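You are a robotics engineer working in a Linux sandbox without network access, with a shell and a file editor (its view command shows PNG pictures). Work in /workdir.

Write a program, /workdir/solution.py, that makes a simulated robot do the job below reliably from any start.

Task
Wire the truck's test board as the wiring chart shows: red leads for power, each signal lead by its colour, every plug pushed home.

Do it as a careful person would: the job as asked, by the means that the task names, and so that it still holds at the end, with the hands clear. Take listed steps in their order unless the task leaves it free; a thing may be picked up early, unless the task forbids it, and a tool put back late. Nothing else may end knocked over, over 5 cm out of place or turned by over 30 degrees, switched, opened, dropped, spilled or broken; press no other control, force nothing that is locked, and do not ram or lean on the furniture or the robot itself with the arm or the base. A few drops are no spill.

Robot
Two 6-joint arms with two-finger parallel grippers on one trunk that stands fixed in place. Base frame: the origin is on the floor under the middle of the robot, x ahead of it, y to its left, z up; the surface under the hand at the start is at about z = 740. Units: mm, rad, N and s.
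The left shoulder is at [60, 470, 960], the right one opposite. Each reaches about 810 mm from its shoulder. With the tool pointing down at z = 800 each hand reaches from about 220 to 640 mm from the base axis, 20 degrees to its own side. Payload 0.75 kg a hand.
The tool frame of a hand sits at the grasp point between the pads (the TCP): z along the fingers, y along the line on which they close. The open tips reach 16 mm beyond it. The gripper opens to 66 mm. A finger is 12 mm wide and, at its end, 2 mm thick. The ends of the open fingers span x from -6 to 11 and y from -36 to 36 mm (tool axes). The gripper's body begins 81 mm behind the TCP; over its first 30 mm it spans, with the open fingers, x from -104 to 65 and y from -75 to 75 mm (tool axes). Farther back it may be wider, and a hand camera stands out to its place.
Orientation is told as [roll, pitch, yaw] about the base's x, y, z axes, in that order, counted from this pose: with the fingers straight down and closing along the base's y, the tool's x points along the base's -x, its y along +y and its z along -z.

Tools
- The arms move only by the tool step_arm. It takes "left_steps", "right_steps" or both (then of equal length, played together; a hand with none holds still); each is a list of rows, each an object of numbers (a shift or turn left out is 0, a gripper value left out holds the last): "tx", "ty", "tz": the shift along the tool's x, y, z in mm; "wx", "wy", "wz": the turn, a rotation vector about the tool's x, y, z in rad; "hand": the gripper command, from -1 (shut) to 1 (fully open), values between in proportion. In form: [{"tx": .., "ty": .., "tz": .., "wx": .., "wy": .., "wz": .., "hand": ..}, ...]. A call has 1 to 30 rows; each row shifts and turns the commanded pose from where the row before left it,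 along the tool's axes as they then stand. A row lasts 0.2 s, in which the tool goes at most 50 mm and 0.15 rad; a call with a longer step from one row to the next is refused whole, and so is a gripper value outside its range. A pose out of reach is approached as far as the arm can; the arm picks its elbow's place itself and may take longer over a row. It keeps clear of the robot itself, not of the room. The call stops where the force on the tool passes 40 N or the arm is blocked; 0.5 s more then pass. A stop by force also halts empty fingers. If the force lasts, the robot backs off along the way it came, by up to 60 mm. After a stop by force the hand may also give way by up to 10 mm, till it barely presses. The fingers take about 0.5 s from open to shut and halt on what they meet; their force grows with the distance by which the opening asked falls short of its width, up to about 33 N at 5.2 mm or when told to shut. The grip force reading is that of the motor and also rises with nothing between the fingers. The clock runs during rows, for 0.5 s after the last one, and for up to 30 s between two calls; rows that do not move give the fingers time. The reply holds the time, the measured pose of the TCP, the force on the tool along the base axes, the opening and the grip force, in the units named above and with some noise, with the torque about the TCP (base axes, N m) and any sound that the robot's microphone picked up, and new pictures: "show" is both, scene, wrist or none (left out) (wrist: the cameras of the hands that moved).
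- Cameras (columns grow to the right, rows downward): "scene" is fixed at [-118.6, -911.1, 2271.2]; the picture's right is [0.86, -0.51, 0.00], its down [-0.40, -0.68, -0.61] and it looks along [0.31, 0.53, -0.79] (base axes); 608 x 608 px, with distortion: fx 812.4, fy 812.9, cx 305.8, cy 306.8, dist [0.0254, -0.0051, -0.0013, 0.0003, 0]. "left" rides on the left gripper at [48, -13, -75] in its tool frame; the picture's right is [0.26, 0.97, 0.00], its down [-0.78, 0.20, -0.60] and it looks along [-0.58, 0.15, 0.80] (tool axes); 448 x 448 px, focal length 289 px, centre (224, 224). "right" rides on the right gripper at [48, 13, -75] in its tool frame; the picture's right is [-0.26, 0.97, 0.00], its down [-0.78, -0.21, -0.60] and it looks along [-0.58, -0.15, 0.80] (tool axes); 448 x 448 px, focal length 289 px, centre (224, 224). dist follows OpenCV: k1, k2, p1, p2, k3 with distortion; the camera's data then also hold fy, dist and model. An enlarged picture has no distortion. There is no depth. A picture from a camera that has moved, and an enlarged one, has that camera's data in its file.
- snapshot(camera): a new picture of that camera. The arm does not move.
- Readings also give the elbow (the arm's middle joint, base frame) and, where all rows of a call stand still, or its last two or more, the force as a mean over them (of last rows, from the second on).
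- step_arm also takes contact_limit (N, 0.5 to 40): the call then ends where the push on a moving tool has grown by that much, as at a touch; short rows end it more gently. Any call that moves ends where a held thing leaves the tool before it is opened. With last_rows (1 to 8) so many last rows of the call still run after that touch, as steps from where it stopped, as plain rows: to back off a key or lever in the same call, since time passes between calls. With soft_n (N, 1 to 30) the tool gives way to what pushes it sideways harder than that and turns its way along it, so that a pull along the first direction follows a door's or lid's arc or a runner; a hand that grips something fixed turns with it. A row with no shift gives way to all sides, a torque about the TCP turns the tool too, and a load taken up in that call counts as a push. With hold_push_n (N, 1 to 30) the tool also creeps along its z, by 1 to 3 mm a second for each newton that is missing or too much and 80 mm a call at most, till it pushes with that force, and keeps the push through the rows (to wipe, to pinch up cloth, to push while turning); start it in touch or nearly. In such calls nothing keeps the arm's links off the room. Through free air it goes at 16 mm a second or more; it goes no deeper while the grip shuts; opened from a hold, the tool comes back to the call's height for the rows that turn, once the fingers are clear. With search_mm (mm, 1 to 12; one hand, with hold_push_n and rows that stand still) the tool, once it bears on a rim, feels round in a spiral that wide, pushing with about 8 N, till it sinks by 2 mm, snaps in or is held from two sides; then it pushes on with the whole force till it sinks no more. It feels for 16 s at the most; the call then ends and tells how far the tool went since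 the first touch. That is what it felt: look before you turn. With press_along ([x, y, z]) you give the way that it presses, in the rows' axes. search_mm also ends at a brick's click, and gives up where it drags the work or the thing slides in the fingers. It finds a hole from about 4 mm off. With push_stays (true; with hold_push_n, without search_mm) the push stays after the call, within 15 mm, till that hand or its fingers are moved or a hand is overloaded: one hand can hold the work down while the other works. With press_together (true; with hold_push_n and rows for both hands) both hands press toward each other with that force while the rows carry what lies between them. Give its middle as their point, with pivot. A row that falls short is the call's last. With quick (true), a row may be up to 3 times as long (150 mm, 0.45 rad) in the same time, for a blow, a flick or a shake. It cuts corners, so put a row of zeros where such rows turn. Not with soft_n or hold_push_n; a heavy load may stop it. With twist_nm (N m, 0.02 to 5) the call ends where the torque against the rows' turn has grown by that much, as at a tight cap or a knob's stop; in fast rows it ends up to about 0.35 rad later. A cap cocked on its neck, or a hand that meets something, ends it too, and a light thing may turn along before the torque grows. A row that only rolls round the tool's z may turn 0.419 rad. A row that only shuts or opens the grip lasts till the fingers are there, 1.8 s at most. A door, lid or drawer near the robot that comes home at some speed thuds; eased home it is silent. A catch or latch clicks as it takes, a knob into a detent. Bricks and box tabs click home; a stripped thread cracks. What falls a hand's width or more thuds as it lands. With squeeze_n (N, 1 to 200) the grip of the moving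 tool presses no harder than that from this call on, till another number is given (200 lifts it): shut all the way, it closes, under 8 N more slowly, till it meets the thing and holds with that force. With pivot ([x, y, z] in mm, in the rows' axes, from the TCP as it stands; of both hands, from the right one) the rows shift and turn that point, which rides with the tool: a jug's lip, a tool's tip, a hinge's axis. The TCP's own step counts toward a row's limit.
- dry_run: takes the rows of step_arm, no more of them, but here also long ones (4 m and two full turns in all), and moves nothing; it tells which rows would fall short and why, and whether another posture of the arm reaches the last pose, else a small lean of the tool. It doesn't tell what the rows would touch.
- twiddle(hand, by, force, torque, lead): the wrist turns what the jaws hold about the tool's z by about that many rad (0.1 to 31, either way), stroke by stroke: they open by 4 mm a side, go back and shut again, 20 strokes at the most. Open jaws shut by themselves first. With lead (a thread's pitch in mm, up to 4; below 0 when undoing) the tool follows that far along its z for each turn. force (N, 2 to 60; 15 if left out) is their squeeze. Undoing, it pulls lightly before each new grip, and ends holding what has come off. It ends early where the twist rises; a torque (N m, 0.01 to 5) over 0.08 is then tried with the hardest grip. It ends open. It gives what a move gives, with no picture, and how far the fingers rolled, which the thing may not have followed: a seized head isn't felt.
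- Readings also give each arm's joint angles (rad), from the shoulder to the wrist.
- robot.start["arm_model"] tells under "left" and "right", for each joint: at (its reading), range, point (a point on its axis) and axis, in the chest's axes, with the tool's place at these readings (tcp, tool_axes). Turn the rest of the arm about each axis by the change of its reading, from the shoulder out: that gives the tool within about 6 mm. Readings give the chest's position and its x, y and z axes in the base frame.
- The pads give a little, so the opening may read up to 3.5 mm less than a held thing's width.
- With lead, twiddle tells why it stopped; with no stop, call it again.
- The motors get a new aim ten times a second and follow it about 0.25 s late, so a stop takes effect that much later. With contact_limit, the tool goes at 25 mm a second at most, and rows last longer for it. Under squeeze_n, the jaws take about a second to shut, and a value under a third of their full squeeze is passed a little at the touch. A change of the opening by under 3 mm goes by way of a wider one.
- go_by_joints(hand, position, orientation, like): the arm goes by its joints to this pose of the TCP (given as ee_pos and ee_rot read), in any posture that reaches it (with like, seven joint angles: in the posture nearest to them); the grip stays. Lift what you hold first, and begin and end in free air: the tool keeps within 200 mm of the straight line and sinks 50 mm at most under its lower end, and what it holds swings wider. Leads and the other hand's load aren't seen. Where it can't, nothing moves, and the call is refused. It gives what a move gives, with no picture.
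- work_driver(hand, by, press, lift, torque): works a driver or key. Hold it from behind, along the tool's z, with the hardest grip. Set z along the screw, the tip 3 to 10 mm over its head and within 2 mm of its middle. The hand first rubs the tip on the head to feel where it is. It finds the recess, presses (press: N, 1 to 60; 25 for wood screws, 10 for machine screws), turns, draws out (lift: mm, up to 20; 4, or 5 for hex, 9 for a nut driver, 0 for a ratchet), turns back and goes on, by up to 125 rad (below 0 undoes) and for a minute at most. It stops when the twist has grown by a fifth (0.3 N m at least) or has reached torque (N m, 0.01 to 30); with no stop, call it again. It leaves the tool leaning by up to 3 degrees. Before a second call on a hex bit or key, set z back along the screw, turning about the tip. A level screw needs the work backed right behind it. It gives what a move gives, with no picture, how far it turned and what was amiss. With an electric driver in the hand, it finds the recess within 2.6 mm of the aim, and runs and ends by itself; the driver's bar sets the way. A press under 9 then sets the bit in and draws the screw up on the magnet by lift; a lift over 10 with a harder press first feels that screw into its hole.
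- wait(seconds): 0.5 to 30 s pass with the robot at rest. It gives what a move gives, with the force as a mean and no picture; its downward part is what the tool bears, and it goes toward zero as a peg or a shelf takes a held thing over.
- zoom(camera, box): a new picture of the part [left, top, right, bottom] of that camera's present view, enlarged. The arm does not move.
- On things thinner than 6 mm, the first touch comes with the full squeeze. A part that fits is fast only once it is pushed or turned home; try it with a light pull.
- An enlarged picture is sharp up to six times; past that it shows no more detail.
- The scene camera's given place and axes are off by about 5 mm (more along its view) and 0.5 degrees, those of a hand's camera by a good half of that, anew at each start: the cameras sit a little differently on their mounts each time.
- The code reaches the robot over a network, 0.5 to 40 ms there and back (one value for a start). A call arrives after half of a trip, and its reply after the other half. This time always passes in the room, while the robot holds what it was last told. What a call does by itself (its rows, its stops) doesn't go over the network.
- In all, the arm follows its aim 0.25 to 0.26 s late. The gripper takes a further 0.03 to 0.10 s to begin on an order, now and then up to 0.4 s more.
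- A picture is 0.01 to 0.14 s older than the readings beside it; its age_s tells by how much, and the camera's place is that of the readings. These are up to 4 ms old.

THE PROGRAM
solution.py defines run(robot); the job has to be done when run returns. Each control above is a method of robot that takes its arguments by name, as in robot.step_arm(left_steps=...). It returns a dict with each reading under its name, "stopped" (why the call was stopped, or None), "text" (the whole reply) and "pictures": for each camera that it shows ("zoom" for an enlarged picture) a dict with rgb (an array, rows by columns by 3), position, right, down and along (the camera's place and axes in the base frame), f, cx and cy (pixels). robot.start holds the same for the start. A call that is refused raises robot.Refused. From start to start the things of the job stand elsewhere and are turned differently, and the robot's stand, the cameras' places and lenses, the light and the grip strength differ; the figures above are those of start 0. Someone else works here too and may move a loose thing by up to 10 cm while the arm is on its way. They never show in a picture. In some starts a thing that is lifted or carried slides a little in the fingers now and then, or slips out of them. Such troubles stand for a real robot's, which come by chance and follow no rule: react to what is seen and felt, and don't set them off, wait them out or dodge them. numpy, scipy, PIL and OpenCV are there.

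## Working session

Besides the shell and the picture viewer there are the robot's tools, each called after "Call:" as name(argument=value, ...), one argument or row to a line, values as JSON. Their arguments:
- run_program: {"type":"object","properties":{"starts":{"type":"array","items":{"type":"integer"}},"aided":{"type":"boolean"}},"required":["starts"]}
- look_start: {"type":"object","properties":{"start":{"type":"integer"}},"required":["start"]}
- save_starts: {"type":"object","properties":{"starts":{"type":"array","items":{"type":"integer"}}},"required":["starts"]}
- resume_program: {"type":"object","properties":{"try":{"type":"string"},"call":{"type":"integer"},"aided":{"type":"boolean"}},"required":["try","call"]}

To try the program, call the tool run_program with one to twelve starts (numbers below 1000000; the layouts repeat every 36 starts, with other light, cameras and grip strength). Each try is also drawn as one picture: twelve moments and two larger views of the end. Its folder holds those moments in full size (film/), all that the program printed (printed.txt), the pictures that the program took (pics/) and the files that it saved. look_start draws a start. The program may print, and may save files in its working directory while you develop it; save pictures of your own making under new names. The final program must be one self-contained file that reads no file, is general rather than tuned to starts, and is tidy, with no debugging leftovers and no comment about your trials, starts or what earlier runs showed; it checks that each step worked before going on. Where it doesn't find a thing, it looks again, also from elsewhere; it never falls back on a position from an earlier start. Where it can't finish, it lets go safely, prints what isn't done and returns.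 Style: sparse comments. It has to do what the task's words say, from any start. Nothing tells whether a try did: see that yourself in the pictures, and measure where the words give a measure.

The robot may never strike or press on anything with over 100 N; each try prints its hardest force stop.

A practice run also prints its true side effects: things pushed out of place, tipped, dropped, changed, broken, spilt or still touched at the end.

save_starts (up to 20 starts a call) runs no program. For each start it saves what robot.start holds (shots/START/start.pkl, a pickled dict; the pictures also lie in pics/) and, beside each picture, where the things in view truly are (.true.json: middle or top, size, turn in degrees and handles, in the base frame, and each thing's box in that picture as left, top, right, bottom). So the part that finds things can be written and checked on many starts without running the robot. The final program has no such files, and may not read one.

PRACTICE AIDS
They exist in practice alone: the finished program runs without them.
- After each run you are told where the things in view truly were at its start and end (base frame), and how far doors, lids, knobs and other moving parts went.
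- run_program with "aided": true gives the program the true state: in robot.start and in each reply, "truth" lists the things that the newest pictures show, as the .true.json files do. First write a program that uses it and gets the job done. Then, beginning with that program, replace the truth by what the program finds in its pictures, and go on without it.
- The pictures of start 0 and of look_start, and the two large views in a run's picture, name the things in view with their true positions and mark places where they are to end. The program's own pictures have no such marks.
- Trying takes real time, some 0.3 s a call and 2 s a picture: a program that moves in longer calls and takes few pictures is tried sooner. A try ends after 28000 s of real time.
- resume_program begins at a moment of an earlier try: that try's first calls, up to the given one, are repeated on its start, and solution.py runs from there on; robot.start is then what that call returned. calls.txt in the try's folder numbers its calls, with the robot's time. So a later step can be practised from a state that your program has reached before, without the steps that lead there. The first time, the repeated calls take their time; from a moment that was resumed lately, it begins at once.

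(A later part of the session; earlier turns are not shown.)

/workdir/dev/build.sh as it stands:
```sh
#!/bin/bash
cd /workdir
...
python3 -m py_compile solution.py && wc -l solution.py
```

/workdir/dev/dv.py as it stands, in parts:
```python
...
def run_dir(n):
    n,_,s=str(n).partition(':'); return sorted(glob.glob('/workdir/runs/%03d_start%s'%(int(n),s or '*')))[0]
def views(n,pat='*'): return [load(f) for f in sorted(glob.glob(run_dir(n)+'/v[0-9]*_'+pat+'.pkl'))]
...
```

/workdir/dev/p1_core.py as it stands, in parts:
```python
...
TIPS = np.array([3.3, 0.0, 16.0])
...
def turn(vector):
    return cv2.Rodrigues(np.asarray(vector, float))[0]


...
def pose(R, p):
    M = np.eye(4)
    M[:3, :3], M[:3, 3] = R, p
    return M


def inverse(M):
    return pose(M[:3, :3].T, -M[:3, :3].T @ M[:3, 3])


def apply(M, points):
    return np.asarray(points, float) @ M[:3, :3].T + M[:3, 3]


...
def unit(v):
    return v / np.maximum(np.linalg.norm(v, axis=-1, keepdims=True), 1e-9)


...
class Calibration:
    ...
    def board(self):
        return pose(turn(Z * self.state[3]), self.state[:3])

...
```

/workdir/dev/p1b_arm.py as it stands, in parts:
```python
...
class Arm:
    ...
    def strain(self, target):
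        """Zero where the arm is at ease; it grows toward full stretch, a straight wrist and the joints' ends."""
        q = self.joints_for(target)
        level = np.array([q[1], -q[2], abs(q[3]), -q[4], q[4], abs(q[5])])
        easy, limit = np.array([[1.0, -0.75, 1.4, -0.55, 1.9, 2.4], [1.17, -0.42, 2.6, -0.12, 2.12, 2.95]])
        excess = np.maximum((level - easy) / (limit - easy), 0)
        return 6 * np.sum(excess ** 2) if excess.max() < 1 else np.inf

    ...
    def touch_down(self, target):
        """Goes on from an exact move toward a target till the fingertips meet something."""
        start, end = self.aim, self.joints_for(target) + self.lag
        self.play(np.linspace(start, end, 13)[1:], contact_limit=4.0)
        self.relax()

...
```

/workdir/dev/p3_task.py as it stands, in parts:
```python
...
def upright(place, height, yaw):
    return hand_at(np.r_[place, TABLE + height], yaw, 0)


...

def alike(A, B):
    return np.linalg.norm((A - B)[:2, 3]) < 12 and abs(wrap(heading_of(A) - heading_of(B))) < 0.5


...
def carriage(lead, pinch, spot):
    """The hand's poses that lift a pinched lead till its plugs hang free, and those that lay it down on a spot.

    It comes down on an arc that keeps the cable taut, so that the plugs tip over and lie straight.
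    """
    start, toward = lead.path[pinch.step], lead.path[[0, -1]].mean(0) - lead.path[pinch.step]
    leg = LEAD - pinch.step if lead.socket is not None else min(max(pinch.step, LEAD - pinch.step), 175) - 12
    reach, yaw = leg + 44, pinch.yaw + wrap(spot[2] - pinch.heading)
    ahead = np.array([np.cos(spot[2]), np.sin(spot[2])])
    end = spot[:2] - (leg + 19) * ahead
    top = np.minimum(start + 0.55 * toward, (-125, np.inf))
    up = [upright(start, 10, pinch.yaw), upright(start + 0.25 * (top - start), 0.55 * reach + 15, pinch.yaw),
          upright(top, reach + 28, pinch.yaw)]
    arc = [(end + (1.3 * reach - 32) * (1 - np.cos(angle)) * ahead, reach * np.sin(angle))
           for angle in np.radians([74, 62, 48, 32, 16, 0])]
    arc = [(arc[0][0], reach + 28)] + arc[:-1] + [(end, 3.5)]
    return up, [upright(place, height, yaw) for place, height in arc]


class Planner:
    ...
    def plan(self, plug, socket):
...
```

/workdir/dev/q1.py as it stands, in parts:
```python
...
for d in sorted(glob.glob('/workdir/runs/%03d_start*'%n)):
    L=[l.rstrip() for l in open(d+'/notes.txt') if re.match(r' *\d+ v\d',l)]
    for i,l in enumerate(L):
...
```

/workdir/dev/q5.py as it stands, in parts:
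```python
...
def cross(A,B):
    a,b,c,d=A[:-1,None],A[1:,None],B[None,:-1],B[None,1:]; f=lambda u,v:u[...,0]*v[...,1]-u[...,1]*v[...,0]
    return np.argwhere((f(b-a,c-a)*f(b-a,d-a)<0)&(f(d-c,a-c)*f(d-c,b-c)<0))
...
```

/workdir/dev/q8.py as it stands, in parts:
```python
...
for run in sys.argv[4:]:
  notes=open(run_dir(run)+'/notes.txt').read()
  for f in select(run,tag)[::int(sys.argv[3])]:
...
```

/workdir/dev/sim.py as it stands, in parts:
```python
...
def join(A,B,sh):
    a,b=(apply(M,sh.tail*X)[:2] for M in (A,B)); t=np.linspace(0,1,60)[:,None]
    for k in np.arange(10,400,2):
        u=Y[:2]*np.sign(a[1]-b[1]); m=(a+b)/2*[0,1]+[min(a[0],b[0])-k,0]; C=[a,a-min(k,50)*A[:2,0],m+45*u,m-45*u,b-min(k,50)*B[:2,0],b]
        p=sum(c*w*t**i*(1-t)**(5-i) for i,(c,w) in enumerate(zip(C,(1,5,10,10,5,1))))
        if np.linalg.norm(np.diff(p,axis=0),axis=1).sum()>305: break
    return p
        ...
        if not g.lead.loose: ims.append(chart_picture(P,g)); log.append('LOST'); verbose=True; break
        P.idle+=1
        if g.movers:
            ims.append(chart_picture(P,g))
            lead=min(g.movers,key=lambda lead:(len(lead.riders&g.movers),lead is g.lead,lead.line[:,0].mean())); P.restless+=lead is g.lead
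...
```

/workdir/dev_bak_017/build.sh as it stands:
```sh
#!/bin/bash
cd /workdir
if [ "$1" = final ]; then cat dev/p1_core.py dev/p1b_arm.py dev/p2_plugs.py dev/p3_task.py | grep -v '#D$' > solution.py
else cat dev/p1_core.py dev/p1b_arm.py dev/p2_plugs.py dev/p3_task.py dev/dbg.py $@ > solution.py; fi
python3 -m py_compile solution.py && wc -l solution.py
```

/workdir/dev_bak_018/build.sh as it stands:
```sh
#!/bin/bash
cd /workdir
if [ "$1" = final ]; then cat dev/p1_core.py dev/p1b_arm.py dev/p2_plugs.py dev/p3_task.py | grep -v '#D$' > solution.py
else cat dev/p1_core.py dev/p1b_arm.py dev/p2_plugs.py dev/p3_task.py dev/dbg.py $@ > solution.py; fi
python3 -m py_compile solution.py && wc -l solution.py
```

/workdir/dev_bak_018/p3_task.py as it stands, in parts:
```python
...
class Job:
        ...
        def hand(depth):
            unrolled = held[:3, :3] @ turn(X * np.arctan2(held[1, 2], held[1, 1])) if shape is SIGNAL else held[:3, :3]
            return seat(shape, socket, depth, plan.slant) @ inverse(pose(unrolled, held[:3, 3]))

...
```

```bash
cd /workdir; python3 - <<'E'
s=open('dev/p3_task.py').read()
s=s.replace('''def alike(A, B):''','''def reaching(arm, hand):
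    """The pose, tipped about the fingertips away from the shoulder if the arm cannot stretch that far."""
    tips = apply(hand, TIPS)
    axis = unit(np.cross(tips - apply(inverse(arm.calibration.board()), arm.shoulder), Z))
    for angle in np.arange(0, 0.6, 0.08):
        R = turn(axis * angle) @ hand[:3, :3]
        if arm.strain(pose(R, tips - R @ TIPS)) < 0.5:
            return pose(R, tips - R @ TIPS)
    return hand


def alike(A, B):''')
s=s.replace("    return up, [upright(place, height, yaw) for place, height in arc]\n",
"    down = [upright(place, height, yaw) for place, height in arc]\n    return [reaching(pinch.arm, hand) for hand in up], [reaching(pinch.arm, hand) for hand in down]\n")
open('dev/p3_task.py','w').write(s)
s=open('dev/sim.py').read()
s=s.replace("        P.idle+=1\n","        P.idle+=1\n        if P.idle>6: print([(l.colour,len(l.plugs),l.cost,[(p.clutter,P.plan(p,g.socket).cost) for p in l.loose]) for l in [g.lead]],[w.cost for w in P.ways[g.socket]]); verbose=True; break\n")
open('dev/sim.py','w').write(s)
E
(timeout 560 python3 dev/sim.py 3 > out/s1.txt 2>&1 &) ; timeout 560 python3 dev/sim.py 13; sleep 15; cat out/s1.txt
```

```text
13 x591 home 20 shifts 5 [ 3.  2. 29.] (20/10 r1) yel 5 1 2 4 3 0 yel 9 7 6 8 bla 18 15 blu 10 13 14 17 pur 12 11 16 19
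3 x543 home 20 shifts 5 [ 2.  5. 28.] (20/10 r1) yel 1 5 0 3 4 2 6 8 pur 11 12 19 16 bla 18 15 blu 17 14 9 7 bla* 10 13
```

```bash
cd /workdir; dev/build.sh
```

```text
1831 solution.py
```

Call:
run_program(
  starts=[1,13],
)

```text
start 1: the program ran to its end; ended at 2460 s after 1704 calls; force stops 1, the hardest at 40 N; side effects: none; picture: runs/020_start1/film.png
truly, at the start (base frame, mm): red power lead middle [393.0, 367.0, 743.0]; power plug middle [484.0, 397.0, 744.0], turned -85.0 degrees; power plug middle [487.0, 355.0, 744.0], turned -85.0 degrees; red power lead middle [382.0, 223.0, 743.0]; power plug middle [464.0, 259.0, 744.0], turned -68.0 degrees; power plug middle [480.0, 220.0, 744.0], turned -68.0 degrees; red power lead middle [289.0, 147.0, 743.0]; power plug middle [381.0, 170.0, 745.0], turned -89.0 degrees; power plug middle [383.0, 128.0, 744.0], turned -89.0 degrees; red power lead middle [397.0, 163.0, 743.0]; power plug middle [492.0, 163.0, 744.0], turned -103.0 degrees; power plug middle [483.0, 122.0, 744.0], turned -103.0 degrees; red power lead middle [328.0, -71.0, 743.0]; power plug middle [396.0, -4.0, 745.0], turned -58.0 degrees; power plug middle [418.0, -40.0, 745.0], turned -58.0 degrees; black signal lead middle [425.0, -189.0, 742.0]
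truly, at the end (base frame, mm): red power lead middle [493.0, 98.0, 752.0]; power plug middle [524.0, 129.0, 773.0], turned 90.0 degrees; power plug middle [511.0, 194.0, 748.0], turned 155.0 degrees; red power lead middle [457.0, 300.0, 766.0]; power plug middle [524.0, 339.0, 773.0], turned 91.0 degrees; power plug middle [524.0, 214.0, 773.0], turned -92.0 degrees; red power lead middle [453.0, 24.0, 762.0]; power plug middle [523.0, 87.0, 773.0], turned -90.0 degrees; power plug middle [524.0, 3.0, 772.0], turned 90.0 degrees; red power lead middle [492.0, 276.0, 781.0]; power plug middle [524.0, 255.0, 771.0], turned -91.0 degrees; power plug middle [523.0, 175.0, 772.0], turned -103.0 degrees; red power lead middle [436.0, -4.0, 759.0]; power plug middle [524.0, 45.0, 772.0], turned -90.0 degrees; black signal lead middle [436.0, -143.0, 757.0]; black signal plug middle [527.0, -207.0, 772.0], turned -90.0 degrees
Not done: the red lead between sockets 2 and 6, counted from the left.
real 3514 s, cpu 243 s, sim 2460 s, 1704 calls, home 19

start 13: the program ran to its end; ended at 3071 s after 2122 calls; force stops 1, the hardest at 40 N; side effects: none; picture: runs/020_start13/film.png
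truly, at the start (base frame, mm): red power lead middle [405.0, 267.0, 743.0]; power plug middle [489.0, 312.0, 744.0], turned -75.0 degrees; power plug middle [500.0, 271.0, 744.0], turned -75.0 degrees; red power lead middle [472.0, 150.0, 743.0]; power plug middle [539.0, 123.0, 744.0], turned -91.0 degrees; power plug middle [539.0, 81.0, 744.0], turned -91.0 degrees; red power lead middle [370.0, 87.0, 743.0]; power plug middle [454.0, 131.0, 744.0], turned -75.0 degrees; power plug middle [465.0, 91.0, 744.0], turned -75.0 degrees; red power lead middle [399.0, 11.0, 743.0]; power plug middle [490.0, 38.0, 744.0], turned -86.0 degrees; power plug middle [493.0, -4.0, 744.0], turned -86.0 degrees; red power lead middle [365.0, -86.0, 743.0]; power plug middle [452.0, -49.0, 744.0], turned -80.0 degrees; power plug middle [460.0, -90.0, 744.0], turned -80.0 degrees; black signal lead middle [366.0, -335.0, 743.0]
truly, at the end (base frame, mm): red power lead middle [487.0, 227.0, 758.0]; power plug middle [574.0, 289.0, 772.0], turned -90.0 degrees; power plug middle [574.0, 163.0, 772.0], turned -90.0 degrees; red power lead middle [498.0, 176.0, 756.0]; power plug middle [574.0, 247.0, 772.0], turned -90.0 degrees; power plug middle [574.0, 80.0, 771.0], turned -91.0 degrees; red power lead middle [387.0, 61.0, 755.0]; power plug middle [369.0, 86.0, 746.0], turned -144.0 degrees; power plug middle [433.0, 68.0, 746.0], turned 33.0 degrees; red power lead middle [493.0, 21.0, 764.0]; power plug middle [574.0, 38.0, 772.0], turned -92.0 degrees; power plug middle [574.0, -47.0, 772.0], turned -90.0 degrees; red power lead middle [484.0, 164.0, 758.0]; power plug middle [574.0, 205.0, 772.0], turned -90.0 degrees; power plug middle [574.0, 121.0, 772.0], turned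 -90.0 degrees; black signal lead middle [495.0, -188.0, 759.0]
Not done: the red lead between sockets 8 and 10, counted from the left.
Not done: the black lead between sockets 11 and 14, counted from the left.
real 3572 s, cpu 185 s, sim 3071 s, 2122 calls, home 17
```

```bash
cd /workdir; cat > dev/n.py <<'E'
"""compact notes: n.py RUN[:start] [from_time [to_time]] [full]"""
import sys,glob,re
n,_,s=sys.argv[1].partition(':'); full='full' in sys.argv; a=[x for x in sys.argv[2:] if x!='full']
t0=float(a[0]) if a else 0; t1=float(a[1]) if len(a)>1 else 1e9
for d in sorted(glob.glob('/workdir/runs/%03d_start%s'%(int(n),s or '*'))):
    print('==',d.split('/')[-1])
    L=[l.rstrip() for l in open(d+'/notes.txt') if re.match(r' *\d+ v\d',l) and t0<=float(l.split()[0])<=t1]
    sq=lambda l: re.sub(r'\[ +','[',re.sub(r' +',' ',l.strip())).replace('. ',' ').replace('.]',']')
    if full:
        for l in L: print(sq(l)[:260])
        continue
    i=0; out=[]
    while i<len(L):
        l=L[i]
        if ' PLAN ' in l:
            j=i+1
            while j<len(L) and not re.search(r' (PLAN|survey|leads|EMPTY) ',L[j]): j+=1
            body=L[i+1:j]; odd=[b for b in body if re.search('BAD|GONE|DROP|STOP|HEARD|ODD|NOHOLE',b) and 'contact_limit' not in b and 'has grown' not in b]
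            tries=sum(' try ' in b for b in body); home=any('HOME' in b for b in body); w=sq(l).split()
            if 'shift' in l: p='%s %s S:%s%s'%(w[0],w[1],w[4][:3],'*' if w[4]==w[8] and w[10]=='1' else '')+('' if any('laid' in b for b in body) else ' --')
            else: p='%s %s %s%s'%(w[0],w[1],w[3][:3],w[4])+('' if home and tries==1 else ' %s%d'%('ok' if home else '--',tries))
            out.append(p+''.join(' !'+' '.join(sq(b).split()[2:])[:28] for b in odd)); i=j
        else:
            if re.search('EMPTY|CREPT|STOP|HEARD',l): out.append(sq(l)[:60])
            i+=1
    print(' | '.join(out))
E
python3 dev/n.py 20 | cut -c1-5000
```

```text
== 020_start1
23 v5 yel3 | 61 v12 yel0 | 95 v19 bla10 | 137 v26 bla13 | 169 v33 yel6 | 212 v40 S:yel* !STOP left stopped in row 8 ( | 247 v43 yel2 | 278 v50 yel4 | 313 v57 S:yel !STOP right stopped in row 8  !STOP right None ['right hand | 347 v60 S:blu !STOP right stopped in row 7  !STOP right None ['right hand | 383 v64 S:yel -- !STOP left stopped in row 4 ( !BAD PINCH 0.0 | 415 v67 S:yel* !STOP left stopped in row 7 ( | 445 v70 yel8 --0 | 459 v74 yel8 --0 !BAD GRIP 8.0 | 478 v79 S:yel* !STOP left stopped in row 10  | 508 v82 yel8 --0 !BAD GRIP 8.0 | 526 v87 yel8 --0 | 540 v91 yel8 --0 | 555 v95 S:yel* !STOP left stopped in row 9 ( | 583 v98 yel8 --0 | 597 v102 yel8 --0 !BAD GRIP 7.8 | 615 v107 gre18 | 652 v114 gre15 | 686 v121 S:yel* !STOP left stopped in row 7 ( | 715 v124 S:yel* !STOP left stopped in row 11  | 746 v127 yel8 --0 | 761 v131 S:yel* !STOP left stopped in row 10  | 790 v134 S:yel* !STOP left stopped in row 7 ( | 818 v137 yel8 --0 !BAD GRIP 16.7 !BAD GRIP 16.9 | 840 v143 yel8 --0 !BAD GRIP 16.7 !BAD GRIP 16.7 | 861 v149 yel8 --0 !BAD GRIP 16.7 !BAD GRIP 16.7 | 882 v155 yel8 --0 !BAD GRIP 16.7 !BAD GRIP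 16.7 | 903 v161 yel8 --0 !BAD GRIP 16.7 !BAD GRIP 16.5 | 925 v167 yel8 --0 !BAD GRIP 16.7 !BAD GRIP 16.7 | 952 v173 ora16 | 987 v180 ora19 --0 | 1006 v185 ora19 | 1040 v192 S:yel* !STOP right stopped in row 8  | 1069 v195 yel7 | 1116 v202 S:yel* !STOP left stopped in row 9 ( | 1150 v205 yel9 !NOHOLE | 1192 v213 yel1 --0 !STOP left stopped in row 9 ( | 1215 v218 S:yel* -- !STOP left stopped in row 6 ( !BAD PINCH 0.0 | 1241 v221 blu14 | 1278 v228 blu17 | 1318 v235 S:yel* !STOP right stopped in row 8  | 1346 v238 S:yel* !STOP left stopped in row 10  | 1383 v241 S:yel* !STOP left stopped in row 10  | 1411 v244 yel1 | 1441 v251 yel5 !HEARD pop | 1476 v257 EMPTY 0 | 1500 v265 S:yel* -- !STOP left stopped in row 9 ( !BAD PINCH 0.0 | 1521 v268 S:yel* -- !GONE | 1533 v271 S:yel* -- !GONE | 1543 v274 S:yel* -- !GONE | 1553 v277 S:yel* -- !GONE | 1564 v280 S:yel* -- !GONE | 1576 v283 yel8 ok4 !NOHOLE !NOHOLE !NOHOLE !STOP left stopped in row 2 ( | 1664 v299 S:yel* -- !STOP left stopped in row 10  !BAD PINCH 0.0 | 1689 v302 S:yel* -- !STOP left stopped in row 12  !BAD PINCH 0.0 | 1712 v305 S:yel* -- !GONE | 1724 v308 S:yel -- !STOP left stopped in row 8 ( !BAD PINCH 0.0 | 1747 v311 S:yel* -- !GONE | 1758 v314 S:yel* -- !STOP left stopped in row 9 ( !BAD PINCH 0.0 | 1785 v317 pur12 | 1824 v325 pur11 | 1859 v333 S:yel* -- !GONE | 1873 v336 S:yel* !STOP left stopped in row 7 ( !HEARD pop | 1904 v338 EMPTY 1 | 1904 v338 CREPT 3 True | 1915 v341 yel3 !HEARD pop | 1957 v351 yel1 --0 !BAD GRIP 8.0 !HEARD pop | 1998 v356 EMPTY 5 | 2006 v358 yel3 !HEARD pop | 2052 v368 S:yel* -- !STOP left stopped in row 7 ( !BAD PINCH 0.0 | 2097 v378 S:yel* !STOP left stopped in row 8 ( !HEARD thud !STOP left None ['left hand o | 2129 v381 yel0 | 2164 v388 S:yel* -- !STOP left None ['left hand o !STOP left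 None ['left hand o !STOP left None ['left hand o !STOP left None ['left hand o !STOP left None ['left hand o !BAD PINCH 0.0 | 2185 v391 S:yel !STOP left stopped in row 11  !STOP left None ['left hand o | 2220 v394 S:yel* -- !GONE | 2230 v398 S:yel* -- !STOP left None ['left hand o !GONE | 2246 v401 S:yel* -- !STOP left None ['left hand o !STOP left None ['left hand o !STOP left None ['left hand o !STOP left None ['left hand o !STOP left None ['left hand o !BAD PINCH 0.6 | 2270 v404 S:yel* -- !STOP left None ['left hand o !STOP left None ['left hand o !STOP left None ['left hand o !STOP left None ['left hand o !BAD PINCH 0.6 | 2294 v407 yel1 --0 !STOP left None ['left hand o | 2310 v411 yel1 --0 !STOP left None ['left hand o | 2326 v415 yel1 --0 !STOP left None ['left hand o | 2342 v419 yel1 --0 !STOP left None ['left hand o | 2358 v423 yel1 --0 !STOP left None ['left hand o !STOP left None ['left hand o !BAD GRIP 8.0 !STOP left None ['left hand o | 2378 v428 yel5 !BAD GRIP 16.3 | 2415 v436 S:yel* -- | 2417 v438 S:yel -- | 2420 v440 S:yel* -- | 2422 v442 S:yel* -- | 2424 v444 S:yel* -- | 2427 v446 S:yel* -- | 2429 v448 S:yel* -- | 2432 v450 S:yel* -- | 2434 v452 S:yel* -- | 2437 v454 S:yel* -- | 2439 v456 S:yel* -- | 2442 v458 S:yel* -- | 2444 v460 S:yel* -- | 2447 v462 S:yel* -- | 2449 v464 S:yel* -- | 2452 v466 S:yel* -- | 2454 v468 S:yel* --
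== 020_start13
23 v5 S:yel* !STOP right stopped in row 9  | 60 v8 yel6 | 104 v15 S:yel* !STOP left stopped in row 7 ( | 134 v18 yel8 ok2 | 184 v27 S:yel* !STOP left stopped in row 10  !STOP left None ['left hand o | 220 v30 yel5 | 260 v37 yel1 | 297 v44 yel7 | 333 v51 S:yel* !STOP right stopped in row 8  | 364 v54 yel9 | 396 v61 yel3 | 438 v68 yel0 | 473 v75 S:pur !STOP right stopped in row 10 | 511 v79 S:bla !STOP right stopped in row 8  | 550 v83 gre18 | 584 v90 gre15 | 617 v97 ora16 | 653 v104 ora19 | 690 v111 S:blu -- !STOP right stopped in row 7  !BAD PINCH 0.0 | 712 v114 S:blu -- !STOP right stopped in row 10 !BAD PINCH 0.0 | 733 v117 S:pur !STOP right stopped in row 9  | 764 v120 blu14 | 800 v127 blu17 | 836 v134 pur12 ok2 | 888 v143 pur11 | 925 v150 S:bla* -- !STOP right stopped in row 8  !BAD PINCH 0.0 | 952 v154 S:yel* !STOP right stopped in row 10 !STOP right None ['right hand | 994 v158 yel4 | 1034 v165 yel2 | 1068 v172 S:bla -- !BAD PINCH 0.0 | 1098 v176 S:bla* -- !STOP right stopped in row 9  !BAD PINCH 0.0 | 1128 v180 S:bla* !STOP right stopped in row 6  | 1168 v184 bla10 | 1205 v191 bla13 | 1250 v201 yel6 --0 | 1262 v206 yel6 --6 !HEARD pop | 1402 v226 S:yel* !STOP right stopped in row 10 !HEARD pop | 1439 v230 EMPTY 8 | 1458 v236 yel8 | 1495 v243 S:yel* !STOP right stopped in row 8  !HEARD pop !HEARD pop | 1528 v247 EMPTY 7 | 1528 v247 EMPTY 9 | 1547 v253 S:yel !STOP right stopped in row 10 | 1602 v263 S:yel* !STOP right stopped in row 10 | 1632 v266 S:yel* !STOP right stopped in row 8  | 1660 v269 yel6 --0 | 1678 v273 yel6 --0 | 1690 v277 yel6 --0 !BAD GRIP 2.0 !BAD GRIP 2.2 | 1714 v283 yel6 --6 !NOHOLE | 1845 v301 yel6 --0 !STOP left stopped in row 5 ( !ODD | 1887 v307 yel6 ok6 | 2002 v324 S:yel* !STOP left None ['left hand o | 2034 v327 yel7 --6 !NOHOLE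 | 2180 v345 yel9 | 2220 v352 yel7 --6 | 2335 v369 S:yel !STOP right stopped in row 6  | 2364 v372 S:yel* !STOP right stopped in row 8  | 2391 v375 S:yel* !STOP right stopped in row 8  | 2418 v378 S:yel* !STOP right stopped in row 9  | 2445 v381 S:yel* !STOP right stopped in row 11 | 2471 v384 yel7 --3 !ODD | 2558 v396 yel7 --6 | 2682 v413 S:yel* !STOP right stopped in row 10 | 2711 v416 S:yel* -- !STOP right stopped in row 8  !BAD PINCH 0.3 | 2737 v419 S:yel* !STOP right stopped in row 3  | 2772 v422 yel7 --0 | 2786 v426 yel7 --0 | 2800 v430 yel7 --0 | 2814 v434 yel7 --0 | 2827 v438 yel7 --0 !BAD GRIP 8.2 | 2845 v443 yel7 --0 | 2858 v447 yel7 --0 !GONE | 2866 v450 yel7 --0 | 2879 v454 yel7 --0 !GONE | 2888 v457 yel7 --0 !GONE | 2896 v460 yel7 --0 !GONE | 2904 v463 yel7 --0 !GONE | 2913 v466 S:yel* !STOP right stopped in row 12 !HEARD pop | 2951 v469 EMPTY 13 | 2954 v470 EMPTY 9 | 2973 v476 bla13 --0
```

```bash
cd /workdir; ls; ls dev runs; wc -l dev/p*.py solution.py; cat dev/build.sh
```

```text
__pycache__
dev
dev_bak_017
dev_bak_018
out
pics
runs
shots
solution.py
start0
dev:
ba.py
ba2.py
base0.py
build.sh
dbg.py
dv.py
e0.py
e1.py
e2.py
e3.py
e4.py
e5.py
e6.py
e7.py
kin.py
m1.py
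m2.py
m3.py
m4.py
m5.py
m6.py
m7.py
m8.py
m9.py
mont.py
n.py
n1.py
n10.py
n2.py
n3.py
n4.py
n5.py
n6.py
n7.py
n8.py
n9.py
o1.py
o10.py
o11.py
o12.py
o13.py
o14.py
o15.py
o2.py
o3.py
o4.py
o5.py
o6.py
o7.py
o8.py
o9.py
old_p3.txt
p1_core.py
p1b_arm.py
p2_plugs.py
p3_task.py
p4_job.py
q1.py
q2.py
q3.py
q4.py
q5.py
q6.py
q7.py
q8.py
r1.py
r2.py
r3.py
r4.py
r5.py
sim.py
t1.py
t2.py
t3.py
t4.py
t5.py
t6.py
u.py

runs:
003_start0
004_start0
005_start0
006_start0
007_start0
008_start0
009_start0
010_start0
011_start0
012_start0
013_start1
013_start3
013_start4
014_start0
015_start0
016_start0
016_start1
016_start10
016_start11
016_start2
016_start3
016_start4
016_start5
016_start6
016_start7
016_start8
016_start9
017_start0
017_start1
018_start1
018_start10
018_start11
018_start13
018_start18
018_start2
018_start3
018_start4
018_start5
018_start6
018_start7
018_start9
019_start1
020_start1
020_start13
   470 dev/p1_core.py
   211 dev/p1b_arm.py
   357 dev/p2_plugs.py
   317 dev/p3_task.py
   429 dev/p4_job.py
  1831 solution.py
  3615 total
#!/bin/bash
cd /workdir
if [ "$1" = final ]; then cat dev/p1_core.py dev/p1b_arm.py dev/p2_plugs.py dev/p3_task.py dev/p4_job.py | grep -v '#D$' > solution.py
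else cat dev/p1_core.py dev/p1b_arm.py dev/p2_plugs.py dev/p3_task.py dev/p4_job.py dev/dbg.py $@ > solution.py; fi
python3 -m py_compile solution.py && wc -l solution.py
```

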